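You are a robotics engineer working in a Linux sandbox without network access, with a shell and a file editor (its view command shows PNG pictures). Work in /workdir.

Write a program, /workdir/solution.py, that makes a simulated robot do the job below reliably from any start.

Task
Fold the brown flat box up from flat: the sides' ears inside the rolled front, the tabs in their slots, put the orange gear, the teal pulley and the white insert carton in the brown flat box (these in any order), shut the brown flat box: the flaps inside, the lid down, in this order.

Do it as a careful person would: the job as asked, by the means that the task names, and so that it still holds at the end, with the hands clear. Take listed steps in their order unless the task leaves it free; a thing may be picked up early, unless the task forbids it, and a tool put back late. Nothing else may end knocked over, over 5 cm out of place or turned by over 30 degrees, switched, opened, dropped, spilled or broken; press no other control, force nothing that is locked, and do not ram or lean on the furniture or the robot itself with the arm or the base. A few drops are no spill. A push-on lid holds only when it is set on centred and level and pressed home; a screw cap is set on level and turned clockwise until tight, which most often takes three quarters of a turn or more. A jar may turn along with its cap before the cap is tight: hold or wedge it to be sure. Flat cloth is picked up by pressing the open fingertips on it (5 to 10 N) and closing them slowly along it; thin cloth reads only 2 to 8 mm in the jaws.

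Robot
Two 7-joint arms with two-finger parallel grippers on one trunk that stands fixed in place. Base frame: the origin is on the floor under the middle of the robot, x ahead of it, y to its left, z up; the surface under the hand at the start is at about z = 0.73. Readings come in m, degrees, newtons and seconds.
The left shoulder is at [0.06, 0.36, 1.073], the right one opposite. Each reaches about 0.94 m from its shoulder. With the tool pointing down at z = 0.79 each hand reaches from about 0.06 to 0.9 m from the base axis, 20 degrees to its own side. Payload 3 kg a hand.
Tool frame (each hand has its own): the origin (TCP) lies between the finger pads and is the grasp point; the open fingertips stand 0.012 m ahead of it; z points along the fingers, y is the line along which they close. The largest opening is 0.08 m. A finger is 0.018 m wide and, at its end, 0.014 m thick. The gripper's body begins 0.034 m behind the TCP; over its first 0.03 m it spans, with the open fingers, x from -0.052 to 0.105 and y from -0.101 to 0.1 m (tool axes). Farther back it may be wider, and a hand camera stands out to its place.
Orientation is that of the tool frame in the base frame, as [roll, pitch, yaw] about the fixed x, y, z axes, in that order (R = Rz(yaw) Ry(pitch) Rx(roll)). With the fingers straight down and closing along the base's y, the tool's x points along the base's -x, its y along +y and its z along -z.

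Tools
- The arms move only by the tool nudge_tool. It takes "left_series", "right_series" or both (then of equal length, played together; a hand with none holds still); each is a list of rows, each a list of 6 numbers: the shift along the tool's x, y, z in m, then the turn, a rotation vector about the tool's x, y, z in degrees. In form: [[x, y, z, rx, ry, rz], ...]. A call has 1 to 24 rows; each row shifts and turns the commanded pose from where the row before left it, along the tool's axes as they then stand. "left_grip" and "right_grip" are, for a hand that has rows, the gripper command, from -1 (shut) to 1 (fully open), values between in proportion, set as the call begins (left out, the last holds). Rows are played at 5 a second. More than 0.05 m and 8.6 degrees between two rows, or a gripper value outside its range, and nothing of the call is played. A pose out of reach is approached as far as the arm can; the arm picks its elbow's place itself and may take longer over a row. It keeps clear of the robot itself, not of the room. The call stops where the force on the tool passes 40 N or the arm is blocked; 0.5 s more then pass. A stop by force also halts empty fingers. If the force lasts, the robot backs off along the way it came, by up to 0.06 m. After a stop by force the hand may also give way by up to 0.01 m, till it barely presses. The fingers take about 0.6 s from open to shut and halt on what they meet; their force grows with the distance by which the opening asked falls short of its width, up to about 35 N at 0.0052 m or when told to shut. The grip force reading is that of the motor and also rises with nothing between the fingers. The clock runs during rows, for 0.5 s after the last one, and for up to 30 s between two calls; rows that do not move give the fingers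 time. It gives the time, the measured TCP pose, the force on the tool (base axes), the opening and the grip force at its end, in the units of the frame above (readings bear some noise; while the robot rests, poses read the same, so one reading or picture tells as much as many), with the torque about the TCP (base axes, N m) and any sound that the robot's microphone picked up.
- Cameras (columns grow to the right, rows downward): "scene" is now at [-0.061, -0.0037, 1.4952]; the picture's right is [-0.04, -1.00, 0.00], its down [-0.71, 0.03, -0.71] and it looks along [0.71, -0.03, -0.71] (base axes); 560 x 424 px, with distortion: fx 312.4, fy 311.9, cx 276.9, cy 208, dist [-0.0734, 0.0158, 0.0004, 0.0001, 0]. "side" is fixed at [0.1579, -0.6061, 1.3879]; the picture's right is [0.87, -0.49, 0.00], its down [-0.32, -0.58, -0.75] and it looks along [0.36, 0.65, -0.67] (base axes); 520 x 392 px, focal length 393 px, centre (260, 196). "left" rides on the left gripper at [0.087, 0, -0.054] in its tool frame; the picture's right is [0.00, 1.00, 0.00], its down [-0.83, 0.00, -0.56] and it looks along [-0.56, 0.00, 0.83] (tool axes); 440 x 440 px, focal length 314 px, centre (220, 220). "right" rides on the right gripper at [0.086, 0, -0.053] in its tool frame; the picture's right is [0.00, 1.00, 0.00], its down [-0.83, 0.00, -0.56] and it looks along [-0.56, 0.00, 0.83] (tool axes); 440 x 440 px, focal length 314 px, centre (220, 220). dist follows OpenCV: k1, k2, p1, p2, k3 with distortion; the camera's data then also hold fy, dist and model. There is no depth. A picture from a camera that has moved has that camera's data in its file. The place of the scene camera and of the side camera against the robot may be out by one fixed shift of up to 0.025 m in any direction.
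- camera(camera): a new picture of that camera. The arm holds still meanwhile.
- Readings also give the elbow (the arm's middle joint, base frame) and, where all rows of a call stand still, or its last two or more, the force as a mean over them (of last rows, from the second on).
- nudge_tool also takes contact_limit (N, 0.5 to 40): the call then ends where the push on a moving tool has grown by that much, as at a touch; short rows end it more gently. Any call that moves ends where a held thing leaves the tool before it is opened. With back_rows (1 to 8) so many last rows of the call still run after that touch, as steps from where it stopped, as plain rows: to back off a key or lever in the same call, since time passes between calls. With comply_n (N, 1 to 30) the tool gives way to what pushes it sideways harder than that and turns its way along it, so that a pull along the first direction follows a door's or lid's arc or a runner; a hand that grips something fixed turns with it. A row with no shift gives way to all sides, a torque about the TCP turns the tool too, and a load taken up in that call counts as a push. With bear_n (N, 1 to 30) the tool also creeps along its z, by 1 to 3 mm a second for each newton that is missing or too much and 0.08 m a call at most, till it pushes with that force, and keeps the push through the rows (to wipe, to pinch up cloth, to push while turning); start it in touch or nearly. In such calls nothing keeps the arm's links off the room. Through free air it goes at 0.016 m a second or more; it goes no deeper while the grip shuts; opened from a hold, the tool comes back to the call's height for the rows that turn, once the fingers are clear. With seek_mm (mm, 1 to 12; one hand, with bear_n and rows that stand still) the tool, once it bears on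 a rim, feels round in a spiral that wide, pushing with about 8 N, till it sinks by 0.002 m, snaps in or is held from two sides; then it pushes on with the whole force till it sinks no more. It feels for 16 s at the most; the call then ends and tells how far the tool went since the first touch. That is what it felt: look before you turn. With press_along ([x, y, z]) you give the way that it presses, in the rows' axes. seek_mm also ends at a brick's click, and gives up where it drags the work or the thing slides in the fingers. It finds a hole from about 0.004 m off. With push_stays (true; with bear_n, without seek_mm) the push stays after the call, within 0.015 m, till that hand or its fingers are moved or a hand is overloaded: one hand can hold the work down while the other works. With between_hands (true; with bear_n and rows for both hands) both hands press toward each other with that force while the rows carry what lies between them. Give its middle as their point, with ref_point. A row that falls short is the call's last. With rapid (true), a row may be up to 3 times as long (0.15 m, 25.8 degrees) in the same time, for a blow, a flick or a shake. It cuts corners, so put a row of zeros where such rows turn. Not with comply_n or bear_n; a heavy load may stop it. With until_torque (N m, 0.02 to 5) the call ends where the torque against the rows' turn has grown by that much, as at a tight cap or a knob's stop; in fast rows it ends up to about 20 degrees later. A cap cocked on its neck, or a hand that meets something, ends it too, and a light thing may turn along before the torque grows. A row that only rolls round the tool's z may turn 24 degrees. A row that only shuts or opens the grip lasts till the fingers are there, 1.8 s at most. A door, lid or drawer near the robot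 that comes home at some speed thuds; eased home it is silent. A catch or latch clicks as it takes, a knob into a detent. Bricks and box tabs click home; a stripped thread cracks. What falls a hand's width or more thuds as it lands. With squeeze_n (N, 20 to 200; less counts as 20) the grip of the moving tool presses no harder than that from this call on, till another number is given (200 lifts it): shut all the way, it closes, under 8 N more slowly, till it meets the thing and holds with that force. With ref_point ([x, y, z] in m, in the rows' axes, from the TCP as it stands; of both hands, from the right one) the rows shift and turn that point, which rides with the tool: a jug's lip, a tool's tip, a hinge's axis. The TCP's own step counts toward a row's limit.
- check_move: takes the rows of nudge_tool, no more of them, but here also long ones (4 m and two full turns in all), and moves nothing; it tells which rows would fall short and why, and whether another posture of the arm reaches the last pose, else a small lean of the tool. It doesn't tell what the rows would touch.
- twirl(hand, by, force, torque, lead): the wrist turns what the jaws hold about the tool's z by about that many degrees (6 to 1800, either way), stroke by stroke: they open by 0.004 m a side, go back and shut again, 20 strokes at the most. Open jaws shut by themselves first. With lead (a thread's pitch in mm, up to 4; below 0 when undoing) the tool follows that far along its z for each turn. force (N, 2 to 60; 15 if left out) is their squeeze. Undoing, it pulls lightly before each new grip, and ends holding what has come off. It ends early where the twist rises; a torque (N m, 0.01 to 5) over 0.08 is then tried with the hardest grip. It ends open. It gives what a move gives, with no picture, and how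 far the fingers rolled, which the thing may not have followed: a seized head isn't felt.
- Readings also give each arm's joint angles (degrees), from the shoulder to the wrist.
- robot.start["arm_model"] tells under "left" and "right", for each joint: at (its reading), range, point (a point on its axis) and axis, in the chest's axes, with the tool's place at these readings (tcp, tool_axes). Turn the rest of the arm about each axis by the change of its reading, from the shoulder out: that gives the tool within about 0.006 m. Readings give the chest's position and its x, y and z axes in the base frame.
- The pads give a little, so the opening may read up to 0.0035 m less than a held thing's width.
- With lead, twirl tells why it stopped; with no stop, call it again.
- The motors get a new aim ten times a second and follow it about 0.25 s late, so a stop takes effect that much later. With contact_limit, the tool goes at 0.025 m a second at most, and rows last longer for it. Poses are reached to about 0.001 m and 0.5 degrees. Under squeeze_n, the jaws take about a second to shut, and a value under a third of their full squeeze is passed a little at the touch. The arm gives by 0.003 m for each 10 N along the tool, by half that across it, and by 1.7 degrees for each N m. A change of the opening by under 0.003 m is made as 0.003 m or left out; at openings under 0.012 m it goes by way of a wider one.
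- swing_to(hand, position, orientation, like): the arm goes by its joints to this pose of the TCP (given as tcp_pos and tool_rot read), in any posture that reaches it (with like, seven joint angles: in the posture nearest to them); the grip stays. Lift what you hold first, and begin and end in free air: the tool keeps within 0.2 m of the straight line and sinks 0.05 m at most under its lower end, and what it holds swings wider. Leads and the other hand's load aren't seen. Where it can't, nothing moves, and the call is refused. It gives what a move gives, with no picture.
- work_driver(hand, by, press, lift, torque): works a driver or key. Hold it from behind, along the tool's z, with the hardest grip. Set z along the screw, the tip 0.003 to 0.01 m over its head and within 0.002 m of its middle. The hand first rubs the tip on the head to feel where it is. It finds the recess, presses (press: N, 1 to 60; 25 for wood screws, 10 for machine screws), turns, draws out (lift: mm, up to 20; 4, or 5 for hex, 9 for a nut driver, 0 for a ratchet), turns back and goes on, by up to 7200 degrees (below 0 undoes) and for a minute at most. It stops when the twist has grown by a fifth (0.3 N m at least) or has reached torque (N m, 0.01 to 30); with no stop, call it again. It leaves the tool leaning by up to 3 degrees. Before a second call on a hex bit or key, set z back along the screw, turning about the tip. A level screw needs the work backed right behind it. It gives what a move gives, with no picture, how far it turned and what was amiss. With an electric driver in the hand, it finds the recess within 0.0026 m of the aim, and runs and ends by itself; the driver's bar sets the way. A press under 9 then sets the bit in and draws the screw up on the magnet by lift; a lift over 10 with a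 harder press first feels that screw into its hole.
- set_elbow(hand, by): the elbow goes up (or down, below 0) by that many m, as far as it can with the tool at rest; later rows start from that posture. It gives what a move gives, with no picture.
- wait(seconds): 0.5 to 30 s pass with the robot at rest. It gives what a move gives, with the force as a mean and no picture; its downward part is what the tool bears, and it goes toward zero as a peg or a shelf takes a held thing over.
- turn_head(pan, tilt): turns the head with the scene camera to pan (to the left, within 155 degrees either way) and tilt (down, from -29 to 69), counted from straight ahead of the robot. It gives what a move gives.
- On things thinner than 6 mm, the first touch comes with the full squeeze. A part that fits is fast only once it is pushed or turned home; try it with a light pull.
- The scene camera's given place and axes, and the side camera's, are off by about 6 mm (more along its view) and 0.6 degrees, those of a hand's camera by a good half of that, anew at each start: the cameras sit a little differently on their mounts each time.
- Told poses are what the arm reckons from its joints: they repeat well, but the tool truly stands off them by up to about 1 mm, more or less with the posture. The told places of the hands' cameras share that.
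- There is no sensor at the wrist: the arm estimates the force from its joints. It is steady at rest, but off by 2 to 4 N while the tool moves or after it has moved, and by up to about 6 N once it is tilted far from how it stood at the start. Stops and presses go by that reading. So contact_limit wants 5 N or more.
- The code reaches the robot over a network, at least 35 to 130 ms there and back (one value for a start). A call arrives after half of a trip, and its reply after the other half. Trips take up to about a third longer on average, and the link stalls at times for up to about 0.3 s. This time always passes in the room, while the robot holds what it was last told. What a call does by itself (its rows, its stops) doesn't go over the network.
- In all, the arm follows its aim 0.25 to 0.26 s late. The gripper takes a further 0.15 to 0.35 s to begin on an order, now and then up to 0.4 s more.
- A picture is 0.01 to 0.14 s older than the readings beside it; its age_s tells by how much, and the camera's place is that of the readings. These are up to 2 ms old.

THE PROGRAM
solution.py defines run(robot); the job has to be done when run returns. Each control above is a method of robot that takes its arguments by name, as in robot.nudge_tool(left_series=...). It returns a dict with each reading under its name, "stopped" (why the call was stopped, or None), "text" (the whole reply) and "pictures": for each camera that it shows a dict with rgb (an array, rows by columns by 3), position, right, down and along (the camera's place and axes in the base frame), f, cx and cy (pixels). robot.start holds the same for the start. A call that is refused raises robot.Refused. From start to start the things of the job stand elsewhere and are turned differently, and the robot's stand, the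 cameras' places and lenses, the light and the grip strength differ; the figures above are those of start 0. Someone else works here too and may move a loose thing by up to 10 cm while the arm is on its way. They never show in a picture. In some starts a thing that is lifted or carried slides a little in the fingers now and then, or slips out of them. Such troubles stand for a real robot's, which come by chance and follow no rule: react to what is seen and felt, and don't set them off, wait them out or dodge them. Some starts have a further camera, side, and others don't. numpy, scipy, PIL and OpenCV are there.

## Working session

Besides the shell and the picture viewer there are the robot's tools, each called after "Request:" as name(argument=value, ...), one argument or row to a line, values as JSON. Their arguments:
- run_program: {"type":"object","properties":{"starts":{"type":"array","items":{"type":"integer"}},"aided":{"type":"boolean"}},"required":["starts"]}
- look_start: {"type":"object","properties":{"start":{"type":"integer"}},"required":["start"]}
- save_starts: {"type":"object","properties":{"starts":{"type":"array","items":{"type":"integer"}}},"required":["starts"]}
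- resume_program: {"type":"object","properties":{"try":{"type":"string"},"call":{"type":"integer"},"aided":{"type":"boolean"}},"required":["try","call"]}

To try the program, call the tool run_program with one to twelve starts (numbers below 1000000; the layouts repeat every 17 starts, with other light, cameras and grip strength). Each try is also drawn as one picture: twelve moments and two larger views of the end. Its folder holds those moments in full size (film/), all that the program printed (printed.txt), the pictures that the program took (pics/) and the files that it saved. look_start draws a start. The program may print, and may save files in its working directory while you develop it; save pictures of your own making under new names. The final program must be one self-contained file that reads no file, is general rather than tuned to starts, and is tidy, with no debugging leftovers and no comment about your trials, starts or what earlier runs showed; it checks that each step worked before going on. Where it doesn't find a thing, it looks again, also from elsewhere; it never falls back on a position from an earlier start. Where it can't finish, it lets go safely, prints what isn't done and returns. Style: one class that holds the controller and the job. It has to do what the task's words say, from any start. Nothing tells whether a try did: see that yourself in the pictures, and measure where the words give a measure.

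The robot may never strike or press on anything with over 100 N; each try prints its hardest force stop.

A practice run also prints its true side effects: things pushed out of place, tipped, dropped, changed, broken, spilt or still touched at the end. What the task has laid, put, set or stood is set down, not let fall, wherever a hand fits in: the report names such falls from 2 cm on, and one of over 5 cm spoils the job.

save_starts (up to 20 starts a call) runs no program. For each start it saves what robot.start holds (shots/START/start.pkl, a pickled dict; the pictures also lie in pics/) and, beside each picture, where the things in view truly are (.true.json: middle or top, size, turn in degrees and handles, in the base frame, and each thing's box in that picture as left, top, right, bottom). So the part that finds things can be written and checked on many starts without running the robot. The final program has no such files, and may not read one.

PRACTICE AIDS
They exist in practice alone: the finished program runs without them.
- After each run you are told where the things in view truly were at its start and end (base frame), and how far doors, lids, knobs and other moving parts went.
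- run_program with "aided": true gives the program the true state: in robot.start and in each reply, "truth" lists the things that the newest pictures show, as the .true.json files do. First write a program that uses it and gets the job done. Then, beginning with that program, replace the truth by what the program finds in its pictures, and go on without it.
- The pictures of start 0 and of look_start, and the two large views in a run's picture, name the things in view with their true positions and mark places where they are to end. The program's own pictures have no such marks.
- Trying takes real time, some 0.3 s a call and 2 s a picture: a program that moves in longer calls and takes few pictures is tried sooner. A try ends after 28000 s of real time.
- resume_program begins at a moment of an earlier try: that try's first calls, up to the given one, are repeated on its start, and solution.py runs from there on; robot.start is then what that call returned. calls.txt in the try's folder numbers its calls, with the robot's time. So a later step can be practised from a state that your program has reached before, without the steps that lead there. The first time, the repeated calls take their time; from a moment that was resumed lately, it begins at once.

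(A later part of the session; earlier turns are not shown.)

```bash
cd /workdir; cat src/f_fold.py
```

```text
    # --------------------------------------------------------------- folding

    @staticmethod
    def crease(panel, along):
        """A point on a panel's crease, the way out from it, and the panel's width."""
        _, point, out, outline, _ = PANELS[panel]
        out = np.array(out, float)
        return point + along * np.abs(out[::-1]), out, ((np.array(outline) - point) @ out).max()

    def pad_grip(self, hand, out, gap):
        """Yaw, lean and offset that bring the pad of the outer finger to a free edge, clear of the other arm."""
        away = np.array([0, SIGN[hand] * abs(out[0])])
        return -90 * away[1], 200 / gap * out + 22 * away, gap / 2 * out + FLANK * away

    def lift(self, hand, crease, out, width, gap=80, tops=(32, 60)):
        """Prise up the free edge of a flat panel with the pad of the outer finger while the other hand holds."""
        yaw, lean, offset = self.pad_grip(hand, out, gap)

        def pad(distance, z):
            return self.on_box(*(crease + out * distance), z, yaw, lean, offset)

        self.reach(hand, pad(width + 6, 9), gap)
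        self.move(hand, pad(width + 6, -2), step=4)
        floor = self.tip(hand, offset)[2]
        if floor < -1.2:
            floor = 0.7
            self.move(hand, pad(width + 6, floor))
        radius = width - 5.5
        for top in tops:
            self.move(hand, pad(width - 2.5, floor), step=3)
            crease = crease + out * ((self.tip(hand, offset)[:2] - crease) @ out - width)
            if top == tops[0]:
                self.press(OTHER[hand], -7 * out)
            self.move(hand, pad(radius, floor), step=1)
            self.move(hand, *[pad(radius * cos(a), floor + radius * sin(a)) for a in np.linspace(0, top, 25)[1:]])
            self.move(hand, pad(width + 9, radius * sin(top)), pad(width + 9, floor + 3), step=10, free=True)

    @staticmethod
    def push_point(width, angle, lowest):
        """Distance from the crease and height of a fingertip that holds a panel at this angle from outside."""
        if angle <= 90:
            return width * cos(angle) + 1.5 * sin(angle) - 1, max(width * sin(angle) - 1.5 * cos(angle) - 8.5, lowest)
        return (width - 10) * cos(angle) + 1.5 * sin(angle) - 1, 1.5 + (width - 10) * sin(angle) - 1.5 * cos(angle)

    def fold(self, hand, panel, along, top, linger=8):
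        """Push a raised side or wing over beyond upright and keep it there until the crease has set."""
        crease, out, width = self.crease(panel, along)

        def pad(distance, z):
            return self.on_box(*(crease + out * distance), z, *self.pad_grip(hand, out, 80))

        def push(a):
            return pad(*self.push_point(width, a, 4))

        if np.linalg.norm(self.aim[hand] - pad(width + 9, 4)) > 45:
            self.reach(hand, pad(width + 9, 4), 80)
        self.move(hand, pad(width + 9, 4), *[push(a) for a in np.linspace(15, top, int(top / 9))])
        self.call('wait', seconds=linger)
        self.move(hand, *[push(a) for a in np.linspace(top - 5, top / 2 - 10, 9)], free=True)
        self.angle[panel] = 0.625 * top - 8
        self.loose.add(panel)

    def raise_panel(self, hand, panel, along, view, least=18, **options):
        """Raise a panel a little unless it is seen raised already.  True if it stays up."""
        self.look(hand, 0, view, -90 * SIGN[hand], unsure=self.loose & {panel})
        if self.angle[panel] < least:
            self.lift(hand, *self.crease(panel, along), **options)
            self.angle[panel] = 28
            self.look(hand, 0, view, -90 * SIGN[hand], unsure=[panel])
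        return self.angle[panel] >= least

    def lift_side(self, side, hand=RIGHT, shift=0):
        if self.angle[side + ' side'] >= 18:
            return True
        self.hold(OTHER[hand], shift, -22 * SIGN[hand], 30)
        return self.raise_panel(hand, side + ' side', 40 * SIGN[hand], 100 * SIGN[hand])

    def fold_side(self, side):
        panel = side + ' side'
        if not self.lift_side(side):
            return False
        self.hold_front()
        self.fold(RIGHT, panel, 12, 145)
        self.look(RIGHT, 0, -20, 90, unsure=[panel])
        return self.angle[panel] > 72

    def hold_front(self):
        if self.held != (LEFT, 0, 172):
            self.reach(RIGHT, self.on_box(0, -150, 80, 90))
            self.hold(LEFT, 0, 172, 15)
            self.look(RIGHT, 0, -20, 90)

    def hold_lid(self):
        if self.held != (RIGHT, 0, -185):
            self.hold(RIGHT, 0, -185, 15)
            self.look(LEFT, 0, 60, -90)

    def fold_ear(self, side, end):
        """Take an ear between the fingers and swing it round its upright crease."""
        s, t = (1 if side == 'far' else -1), (1 if end == 'front' else -1)
        hand = LEFT if end == 'front' else RIGHT
        if end == 'front':
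            self.hold_lid()
        else:
            self.hold_front()

        def grip(a):
            return self.on_box(s * (87.5 - 40 * sin(a)), t * (83.2 + 40 * cos(a)), 30, s * t * (a - 90))

        self.reach(hand, self.on_box(s * 95, t * 123, 30, -s * t * 90), 50)
        self.move(hand, grip(0))
        self.jaws(hand, 0, squeeze_n=20)
        gripped = 1 < self.opening(hand) < 6
        if gripped:
            self.move(hand, *[grip(a) for a in np.linspace(0, 148, 20)[1:]])
            self.call('wait', seconds=7)
            self.move(hand, *[grip(a) for a in np.linspace(148, 86, 9)[1:]])
            self.angle[f'{side} {end} ear'] = 86
        self.jaws(hand, 24)
        self.rise(hand)
        return gripped

    def lift_front(self):
        """Raise the free edge of the front unless it is seen raised already.  True if it stays up."""
        chain = ('front', 'rim', 'inner wall')
        self.hold_lid()
        self.look(LEFT, 0, 130, -90, unsure=[panel for panel in chain if panel in self.loose])
        if sum(self.angle[panel] for panel in chain) < 18:
            self.lift(LEFT, np.array([0, 141]), np.array([0, 1]), 52.5)
            self.angle['inner wall'] = 28
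            self.loose.update(chain)
            self.look(LEFT, 0, 130, -20, unsure=['inner wall'])
        return sum(self.angle[panel] for panel in chain) >= 18

    def roll_front(self):
        """Roll the front over the ears with the back of one finger, then pinch it until the tabs click."""
        def pad(v, z, gap, lean=0):
            return self.on_box(0, v, z, 0, (0, lean), (0, -gap / 2))

        if not self.lift_front():
            return False
        self.reach(LEFT, pad(210, 8, 0), 0)
        self.move(LEFT, pad(202, 8, 0), pad(192, 26, 0), pad(174, 50, 0), pad(139, 72, 0, 10), pad(127, 72, 0, 15), step=6)
        self.angle.update(dict.fromkeys(('front', 'rim', 'inner wall'), 50))
        self.jaws(LEFT, 52)
        self.move(LEFT, *[pad(v, z, 52, 15) for v, z in ((70, 74), (55, 70), (42, 63))], step=4)
        self.move(LEFT, *[pad(v, z, 52, 15) for v, z in ((47, 63), (50, 63), (50, 57), (50.5, 51), (53, 40))], step=2)
        for a, lean in ((35, 12), (50, 8), (62, 4)):
            v, z = 80.1 - 33 * cos(a) - 1.5 * sin(a), 54 - 33 * sin(a) + 1.5 * cos(a)
            self.insist(LEFT, pad(v, z, 91 - v, lean), gap=91 - v, step=3)
        if not self.seat_tabs():
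            return False
        self.stage = 'lid'
        self.loose.clear()
        self.angle.update({'front': 90, 'rim': 84, 'inner wall': 96, 'near side': 90, 'far side': 90,
                           'near front ear': 90, 'far front ear': 90})
        self.look(LEFT, 0, 40, -90, 200)
        return True

    def seat_tabs(self):
        """Draw the inner wall upright with one finger and bear on the rim with the palm until both tabs click."""
        def go(v, z, **options):
            self.insist(LEFT, self.on_box(0, v, z, 0), step=2, **options)

        self.clicks, wall = 0, 83
        go(wall, 20, gap=20)
        for pull in (11, 10, 12, 9, 13):
            go(wall, 14, gap=14)
            self.jaws(LEFT, 0)
            wall = self.tip(LEFT)[1]
            go(wall, 15, gap=22)
            go(wall + pull, 15)
            go(wall + pull, 5)
            go(wall + pull, -2)
            if self.clicks < 2:
                go(wall + pull - 2, -2)
                go(wall + pull + 1, -2)
            if self.clicks >= 2:
                break
        go(wall + 4, 15)
        self.jaws(LEFT, 30 if self.clicks >= 2 else 80)
        return self.clicks >= 2

    # -------------------------------------------------------- moving the box

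    def room(self, boxes, strips):
        """Distance from the strips to the nearest thing on the table, for many places of the box."""
        room = np.full(boxes.shape[:-1], 999.0)
        for name, place in self.things.items():
            x, y, c, s = place[0] - boxes[..., 0], place[1] - boxes[..., 1], cos(boxes[..., 2]), sin(boxes[..., 2])
            u, v = np.abs(c * x + s * y), c * y - s * x
            for half, low, high in strips:
                apart = np.hypot(np.maximum(u - half, 0), np.maximum(np.maximum(low - v, v - high), 0))
                room = np.minimum(room, apart - RADIUS[name])
        return room

    def drag_path(self, targets, count):
        """Places on the way to each target: the box draws away first and turns later."""
        share = np.linspace(0, 1, count + 1)[1:, None, None]
        return self.box + (targets - self.box) * share ** np.array([1, 0.7, 1.5])

    def best_place(self):
        """Where the box should lie for the present stage, or None if it may stay."""
        needs = STAGES[self.stage]
        boxes = np.array([self.box] + list(itertools.product(range(500, 721, 5), range(-300, 41, 5), (-4, 0, 4, 8))))

        def point(u, v):
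            return boxes[:, :2] + np.einsum('ijn,j->ni', flat_turn(boxes[:, 2]), (u, v))

        def lack(have, want):
            return np.maximum(want - have, 0)

        cost = 0.01 * np.linalg.norm(boxes - self.box, axis=1) + 0.2 * np.abs(boxes[:, 2]) + lack(8, abs(boxes[:, 2]))
        cost[0] -= 4
        for hand, u, v, lean in needs['reach']:
            poses = np.c_[point(u, v + TIP * sin(lean)), np.tile([self.table + 20, 0], (len(boxes), 1)),
                          point(0, lean) - point(0, 0)]
            slack = self.slack(hand, poses)
            cost += 0.1 * lack(slack, 35) + 0.3 * lack(slack, 25) + 2 * lack(slack, 12)
        room = self.room(boxes, needs['covers'] + needs['uses'])
        cost += 0.15 * lack(room, 35) + lack(room, 12)
        cost[1:] += lack(self.room(self.drag_path(boxes[1:], 6), needs['covers']).min(0), 10)
        for v in (HALF, -215):
            inside = point(-HALF, v)[:, 0] - self.edge
            cost += 0.03 * lack(inside, 80) + lack(inside, 20)
        cost += lack(point(0, -215)[:, 1], self.sure_table[0]) + lack(self.sure_table[1], point(0, 100)[:, 1])
        return boxes[cost.argmin()] if cost.argmin() else None

    def place_box(self):
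        """Drag the box by its near wall to where both arms can work on it.  True if it lies there."""
        target = self.best_place()
        if target is None:
            return True
        hand = LEFT if self.stage == 'tray' and self.box[2] < 5 else RIGHT

        def grip(box, z=0):
            z += 20 if self.stage == 'tray' else 28
            return self.on_box(-HALF, 32 * SIGN[hand], z, -90 * SIGN[hand], (0, 15 * SIGN[hand]), box=box)

        if self.angle['near side'] < 70:
            if not self.lift_side('near', hand, 22):
                return False
            self.fold(hand, 'near side', 40 * SIGN[hand], 90, linger=0.5)
            self.move(hand, grip(self.box))
        else:
            self.park(OTHER[hand])
            self.look(hand, 0, 0, -90 * SIGN[hand])
            self.reach(hand, grip(self.box), 30)
        self.jaws(hand, 0)
        if not 1 < self.opening(hand) < 6:
            raise RuntimeError('the near wall is not between the fingers')
        self.park(OTHER[hand])
        self.move(hand, *[grip(box, 1) for box in self.drag_path(target[None], 20)[:, 0]], grip(target), step=12)
        self.box = target
        self.jaws(hand, 80 if self.angle['near side'] < 70 else 30)
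        self.look(hand, 0, 0, -90 * SIGN[hand], 220, unsure=['near side'] if self.stage == 'tray' else [])
        self.park(hand)
        return np.linalg.norm((self.box - target) * (1, 1, 3)) < 20
```

```bash
cd /workdir; cat src/e_look.py src/g_pack.py src/h_shut.py src/z_job.py
```

```text
    def peer(self, hand, point, yaw, height, slant=24):
        """Take a picture with a hand camera that sees a point of the table so far off the vertical."""
        ahead = np.array([cos(yaw), sin(yaw)])
        place = point + ahead * (87 - (height + 66) * sin(slant) / cos(slant))
        pose = self.tool_pose(np.r_[place, self.table + height], yaw)
        inward = np.r_[np.array([60, 360 * SIGN[hand]]) - place, 0, 0, 0, 0]
        while self.slack(hand, pose) < 20:
            pose += 0.01 * inward
        self.reach(hand, pose)
        return self.picture(hand)

    def peer_at_box(self, hand, u, v, yaw, height):
        return self.peer(hand, self.box[:2] + flat_turn(self.box[2]) @ (u, v), yaw + self.box[2], height)

    def look(self, hand, u, v, yaw, height=160, unsure=()):
        """Renew the box's place from a hand camera, and seek the angles of the panels just worked on."""
        view = self.peer_at_box(hand, u, v, yaw, height)
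        before = self.box
        for size in (8, 4):
            for panel in unsure:
                self.best_angle(view, panel)
            self.climb(view, size)
        seen = self.fit([view])[0]
        if seen < 0.55 or self.held and np.linalg.norm((self.box - before) * (1, 1, 2)) > 20:
            self.box = before
            raise RuntimeError('the box is not seen where it should be')

    def find_box(self):
        """Find the box with the head camera, both hands out of the way."""
        for hand in OTHER:
            self.park(hand)
        if not self.edge:
            self.find_table_edge(self.picture('scene'))
        for _ in range(2):
            view = self.picture('scene')
            if self.search(view) > 0.45:
                return view
            self.call('turn_head', pan=-10, tilt=50)
        raise RuntimeError('the box is not found')

    def feel_table(self):
        """Touch the base to learn the height of the table."""
        self.reach(RIGHT, self.on_box(0, 0, 25, 90), gap=0)
        if self.move(RIGHT, self.on_box(0, 0, -20, 90), step=2, contact_limit=6):
            raise RuntimeError('the table is not felt')
        self.table += self.tip(RIGHT)[2] - CARD
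        self.rise(RIGHT)

    def calibrate(self):
        """Learn how the cameras sit on their mounts from several views of the flat blank."""
        views = [self.find_box()]
        for hand, places in ((RIGHT, ((60, -70, 150), (-110, 10, 260), (-270, 100, 120))),
                             (LEFT, ((-60, 70, 150), (0, -10, 260), (140, -100, 120)))):
            if hand == RIGHT:
                self.feel_table()
            for v, yaw, height in places:
                views.append(self.peer_at_box(hand, 0, v, yaw - self.box[2], height))
                self.climb(views[-1], 16)
            if hand == RIGHT:
                self.park(hand)
        self.fit(views[1:], (LEFT, RIGHT))
        hands = self.box
        self.search(views[0])
        self.mount['scene'][:3] += views[0]['axes'].T @ np.r_[hands[:2] - self.box[:2], 0]
        self.box = hands
        seen = self.fit(views, (LEFT, RIGHT, 'scene'))
        self.find_table_edge(views[0])
        self.sure_table = self.box[1] + np.array([-300, 190]) * cos(self.box[2])
        return min(seen[1:]) > 0.7

    def find_things(self, names):
        """Look for the named things from above: first where they should be, then all over the table."""
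        missing = set(names)
        places = [(LEFT, 640, self.sure_table[1] + 40), (LEFT, 740, 150), (LEFT, 540, 230), (LEFT, 540, -30),
                  (RIGHT, 780, -150), (RIGHT, 560, -250), (RIGHT, 700, -480)]
        for hand, x, y in places:
            if not missing:
                break
            if self.measured(OTHER[hand])[1] * SIGN[hand] > -390:
                self.park(OTHER[hand])
            view = self.peer(hand, np.array([x, y]), 0, 330, 28)
            for name in sorted(missing):
                place, contrast = self.spot(view, name)
                if contrast > 0.115:
                    self.things[name] = place
                    self.sure_table[1] = max(self.sure_table[1], place[1] + 20)
                    missing.remove(name)
        return not missing


    # --------------------------------------------------------------- packing

    def in_box(self, points):
        """How far points of the table lie inside the walls of the tray."""
        return 80 - np.abs((points[..., :2] - self.box[:2]) @ flat_turn(self.box[2])).max(-1)

    def free_around(self, points, name):
        """Distance from points of the table to the walls and to the things other than the named one."""
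        places = {other: self.box[:2] + flat_turn(self.box[2]) @ place for other, place in self.packed.items()}
        distances = [np.linalg.norm(points - place[:2], axis=-1) - RADIUS[other]
                     for other, place in {**self.things, **places}.items() if other != name]
        return np.min(distances + [np.abs(self.in_box(points) + 5) - 5], 0)

    def hand_for(self, point):
        pose = self.tool_pose(np.r_[point, self.table], 0)
        hand = LEFT if self.slack(LEFT, pose) > min(self.slack(RIGHT, pose), 15) else RIGHT
        self.park(OTHER[hand])
        return hand

    def locate(self, name):
        """See a thing from close above, searching the table for it if it is not where it was."""
        for _ in range(3):
            point = self.things[name][:2]
            hand = self.hand_for(point)
            view = self.peer(hand, point, 0, 130, 13)
            place, contrast = self.spot(view, name, point, (130, 130))
            if contrast > 0.115:
                self.things[name] = place
                if np.linalg.norm(place[:2] - point) < 20:
                    return True
            elif not self.find_things([name]):
                break
        return False

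    def best_grasp(self, hand, name, point, grasps):
        """Of the grasps (yaw, width), the one that leaves the fingers the most room, with its least lean."""
        def merit(grasp):
            yaw, width, lean = grasp
            across = np.outer((-1, 1), flat_turn(yaw)[:, 1])
            fingers = self.free_around(point + across * (width / 2 + 13), name).min()
            palm = self.in_box(point + 90 * across).max() > -30 > self.in_box(point)
            slack = self.slack(hand, self.grasp_pose(point, 8, yaw, lean))
            return (min(fingers, 20) + 3 * min(slack, 12) - 6 * palm - 0.5 * lean - 0.1 * width
                    - 0.02 * abs(yaw + 30 * SIGN[hand]))

        return max(((yaw, width, lean) for yaw, width in grasps if -135 < yaw * SIGN[hand] < 60
                    for lean in (0, 15, 28)), key=merit)

    def grasp_pose(self, point, z, yaw, lean):
        """Pose with the middle of the pads over a point; a lean towards the robot gains reach."""
        return np.r_[point, self.table + z + TIP * cos(lean) + FLANK * sin(lean), yaw, flat_turn(yaw) @ (-lean, 0)]

    def set_down_place(self, hand, name, in_box):
        """A free place in the box, or else one on the table from where the thing can be taken upright."""
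        if in_box:
            wanted = self.box[:2] + flat_turn(self.box[2]) @ BERTH[name]
        else:
            wanted = self.things[name][:2]
        points = wanted + np.mgrid[-200:201:5, -200:201:5].reshape(2, -1).T
        free = self.free_around(points, name) - RADIUS[name]
        if in_box:
            lack = np.maximum(8 - free, 0) + np.maximum(RADIUS[name] + 18 - self.in_box(points), 0)
        else:
            poses = np.c_[points, np.tile([self.table + 20, 0, 0, 0], (len(points), 1))]
            lack = np.maximum([30 - free, 45 - self.slack(hand, poses), self.in_box(points),
                               points[:, 1] + 20 - self.sure_table[1]], 0).sum(0)
        return points[(np.linalg.norm(points - wanted, axis=1) + 10 * lack).argmin()]

    def take(self, hand, name):
        """Grip a thing where it was last seen.  Gives the yaw and lean of the hand, or None if the grip is amiss."""
        point, turned = self.things[name][:2], self.things[name][2]
        if name == CARTON:
            grasps = [(turned + 90 * k, 50 if k % 2 else 36) for k in range(-4, 3)]
        else:
            grasps = [(yaw, 2 * RADIUS[name]) for yaw in range(-180, 180, 10)]
        yaw, width, lean = self.best_grasp(hand, name, point, grasps)
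        self.reach(hand, self.grasp_pose(point, 34, yaw, lean), width + 18)
        if self.move(hand, self.grasp_pose(point, 7 + CARD * (self.in_box(point) > 0), yaw, lean), step=5, contact_limit=9):
            self.jaws(hand, 0, squeeze_n=20 if name == CARTON else 200)
            if abs(self.opening(hand) + 1 - width) < 4:
                return yaw, lean
            self.jaws(hand, width + 18)
        return None

    def carry(self, name):
        """Set a thing down in the box (True), or nearer to the robot if it needs a leaning hand."""
        hand = self.hand_for(self.things[name][:2])
        grasp = self.take(hand, name)
        if grasp is None:
            return False
        (yaw, lean), width = grasp, self.opening(hand)
        target = self.set_down_place(hand, name, not lean)
        if not lean:
            yaw = self.best_grasp(hand, name, target, [(self.box[2] + 90 * k, width) for k in (-1, 0, 1)])[0]
        try:
            self.move(hand, self.raised(self.aim[hand], 72), step=20)
            self.move(hand, self.grasp_pose(target, 72, yaw, lean), step=25)
            self.move(hand, self.grasp_pose(target, 24, yaw, lean), step=15)
            self.move(hand, self.grasp_pose(target, 7 + CARD * (not lean), yaw, lean), step=3, contact_limit=7)
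        except RuntimeError as stop:
            if 'left the tool' not in str(stop):
                raise
            self.things[name][:2] = self.aim[hand][:2]
            return False
        self.things[name] = np.r_[target, 0]
        self.jaws(hand, width + 12)
        return not lean

    def pack(self, name):
        """True once the thing has been set down in the box and is seen there, clear of where the flaps go."""
        set_down = False
        for _ in range(7):
            if not self.locate(name):
                return False
            if set_down and self.in_box(self.things[name]) > min(RADIUS[name], 25) + 8:
                self.packed[name] = (self.things.pop(name)[:2] - self.box[:2]) @ flat_turn(self.box[2])
                return True
            set_down = self.carry(name)
        return False


    # -------------------------------------------------------------- shutting

    def fold_wing(self, side):
        panel = side + ' wing'
        self.hold(LEFT, 0, -155, 18, 60)
        if not self.raise_panel(RIGHT, panel, -216, -260):
            return False
        self.fold(RIGHT, panel, -245, 158)
        self.look(RIGHT, 0, -260, 90, unsure=[panel])
        return self.angle[panel] > 84

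    def fold_flap(self):
        """Bend the front flap only so far that it will still press on the front wall from inside."""
        crease, _, width = self.crease('flap', 0)

        def flank(distance, z):
            return self.on_box(0, crease[1] - distance, z, 90, (0, -10), (0, FLANK))

        def push(a):
            return flank(*self.push_point(width, a, 7))

        self.reach(RIGHT, self.on_box(0, -330, 100, 90))
        self.hold(LEFT, 0, -185, 22, 60)
        if not self.raise_panel(RIGHT, 'flap', 0, -300, gap=32, tops=(28, 48), least=12):
            return False
        self.reach(RIGHT, flank(width + 9, 8), 50)
        self.move(RIGHT, *[push(a) for a in np.linspace(15, 100, 14)])
        self.call('wait', seconds=8)
        self.move(RIGHT, *[push(a) for a in np.linspace(95, 35, 7)], free=True)
        self.angle['flap'] = 59
        self.look(RIGHT, 0, -300, 90, unsure=['flap'])
        return self.angle['flap'] > 48

    def pin(self, v=83, z=51):
        """Pose of the left hand, lying low, with the edge of its fingertips on the rolled front."""
        return self.on_box(0, v, z, -90, (0, 55), (0, FLANK))

    def hold_rim(self):
        if self.held != (LEFT, 0, 83):
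            self.reach(LEFT, self.pin(110, 100), 60, 100)
            self.look(RIGHT, 0, -150, 90, 240)
            self.move(LEFT, self.pin(z=62), free=True)
            self.rest_force = self.force(LEFT)
            self.move(LEFT, self.pin(), step=3)
            self.press(LEFT, down=14)
            self.held = (LEFT, 0, 83)

    @staticmethod
    def lid_point(back, slope, along, off=0.0):
        """v and z of a point so far along the lid and off its outer face, given the slopes of back and lid."""
        return (-HALF - 51.3 * cos(back) - along * cos(slope) - off * sin(slope),
                1.5 + 51.3 * sin(back) + along * sin(slope) - off * cos(slope))

    def raise_lid(self):
        """Lift the lid by its flap until the creases keep it off the table."""
        def grip(slope, out=20):
            flap = 65 + 0.85 * slope
            v, z = self.lid_point(0.7 * slope, slope, 163)
            return self.on_box(0, v - out * cos(flap), z + out * sin(flap), 0, (0, flap - 90))

        self.hold_rim()
        self.reach(RIGHT, grip(0, 80), 30)
        self.move(RIGHT, grip(0))
        self.jaws(RIGHT, 0, squeeze_n=20)
        gripped = 1 < self.opening(RIGHT) < 6
        if gripped:
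            self.move(RIGHT, *[grip(slope) for slope in np.linspace(0, 80, 20)[1:]])
            self.call('wait', seconds=6)
            self.move(RIGHT, *[grip(slope) for slope in np.linspace(80, 40, 8)[1:]])
            self.angle.update(back=22, lid=8)
        self.jaws(RIGHT, 30)
        self.move(RIGHT, grip(40 * gripped, 70), free=True)
        return gripped

    def shut_lid(self):
        """Swing the lid over with the right hand while the left one steers the flap in behind the front."""
        def sweep(slope, along=None, yaw=90):
            along = along or np.interp(slope, (15, 35, 110, 136), (156, 143, 138, 100))
            lean = np.interp(slope, (15, 30, 70), (-45, -56, -40))
            off = 1.5 + FLANK * abs(sin(slope - lean))
            return self.on_box(0, *self.lid_point(min(0.75 * slope, 90), slope, along, off), yaw, (0, lean))

        def lower(slope):
            lean = np.interp(slope, (156, 186), (-38, -8))
            off = 1.5 + FINGER * max(sin(slope - lean), 0)
            return self.on_box(0, *self.lid_point(90, slope, 77, off), 0, (0, lean), (0, 40))

        def flank(v, z):
            return self.on_box(0, v, z, -90, (0, 40), (0, -FLANK))

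        def steer(slope, bend):
            v, z = self.lid_point(90, slope, 163)
            flap, out = slope + bend, min(25, z - 68)
            return flank(v - out * cos(flap) - 1.5 * sin(flap), z + out * sin(flap) - 1.5 * cos(flap))

        self.hold_rim()
        self.move(RIGHT, self.on_box(0, -370, 200, 45, (0, -10)), self.on_box(0, -370, 110, 90, (0, -45)),
                  self.on_box(0, -345, 50, 90, (0, -45)), sweep(15), gap=0)
        self.move(RIGHT, *[sweep(slope) for slope in np.linspace(15, 132, 24)[1:]])
        self.angle.update(back=50, lid=25)
        self.move(RIGHT, sweep(138, 70), sweep(138, 70, 0), step=10)
        self.move(RIGHT, lower(140), gap=80, step=8)
        self.move(RIGHT, *[lower(slope) for slope in (142, 144, 146, 148)])
        self.held = None
        self.move_both(self.pin(z=60), lower(150), 3)
        self.move_both(self.pin(140, 78), lower(156), 4)
        self.move(LEFT, flank(135, 135), steer(156, 35))
        self.move(LEFT, *[steer(156, bend) for bend in (45, 55, 65, 75, 85, 95, 104)], step=4)
        for slope in (160, 163, 166, 169):
            self.move_both(steer(slope, 104), lower(slope), 4)
        self.move(LEFT, flank(90, 72), flank(140, 120), free=True)
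        self.move(RIGHT, lower(174), lower(179), lower(182), step=2)
        self.call('wait', seconds=8)
        self.rise(RIGHT, 260)
        return self.lid_is_down()

    def lid_is_down(self):
        self.park(LEFT)
        self.angle.update(back=88, lid=92, flap=85)
        self.loose.clear()
        self.look(RIGHT, 0, -10, 0, 260, unsure=['lid', 'back'])
        return self.angle['back'] > 80 and self.angle['back'] + self.angle['lid'] > 174

    # ------------------------------------------------------------------- job

    def let_go(self):
        """Free the fingers and back the hands away from the work and from each other."""
        for hand in sorted(OTHER, key=lambda hand: -self.aim[hand][2]):
            with contextlib.suppress(RuntimeError):
                self.jaws(hand, max(self.opening(hand) + 10, 24))
            with contextlib.suppress(RuntimeError):
                self.rise(hand)
            with contextlib.suppress(RuntimeError):
                self.move(hand, self.aim[hand] + (-20, 80 * SIGN[hand], 50, 0, 0, 0), free=True)

    def recover(self):
        """Let go, find the box again and bring it back within reach."""
        self.let_go()
        self.find_box()
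        self.place_box()

    def steps(self):
        yield 'the cameras calibrated', self.calibrate
        yield 'the three things found', partial(self.find_things, RADIUS)
        yield 'the blank brought within reach', self.place_box
        for side in ('near', 'far'):
            yield f'the {side} side raised', partial(self.lift_side, side)
        for side in ('far', 'near'):
            yield f'the {side} side folded up', partial(self.fold_side, side)
        for end, side in itertools.product(('back', 'front'), ('far', 'near')):
            yield f'the {side} {end} ear folded in', partial(self.fold_ear, side, end)
        yield 'the front raised', self.lift_front
        yield 'the front rolled over and its tabs in their slots', self.roll_front
        yield 'the things found again', partial(self.find_things, RADIUS)
        yield 'the tray brought within reach', self.place_box
        for name in RADIUS:
            yield f'the {name} put in', partial(self.pack, name)
        yield 'the box placed for shutting', self.place_box
        for side in ('near', 'far'):
            yield f'the {side} flap bent', partial(self.fold_wing, side)
        yield 'the front flap bent', self.fold_flap
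        yield 'the lid raised', self.raise_lid
        yield 'the flaps inside and the lid down', self.shut_lid

    def attempt(self, step):
        troubled = False
        for _ in range(3):
            try:
                if troubled:
                    self.recover()
                if step():
                    return True
                troubled = False
            except (RuntimeError, self.robot.Refused) as trouble:
                print('Trouble:', trouble)
                troubled = True
        return False

    def work(self):
        goals, steps = zip(*self.steps())
        for done, step in enumerate(steps):
            if not self.attempt(step):
                self.let_go()
                print('Not done:', '; '.join(goals[done:]))
                break
        for hand in OTHER:
            with contextlib.suppress(RuntimeError):
                self.park(hand)


def run(robot):
    BoxPacker(robot).work()
```

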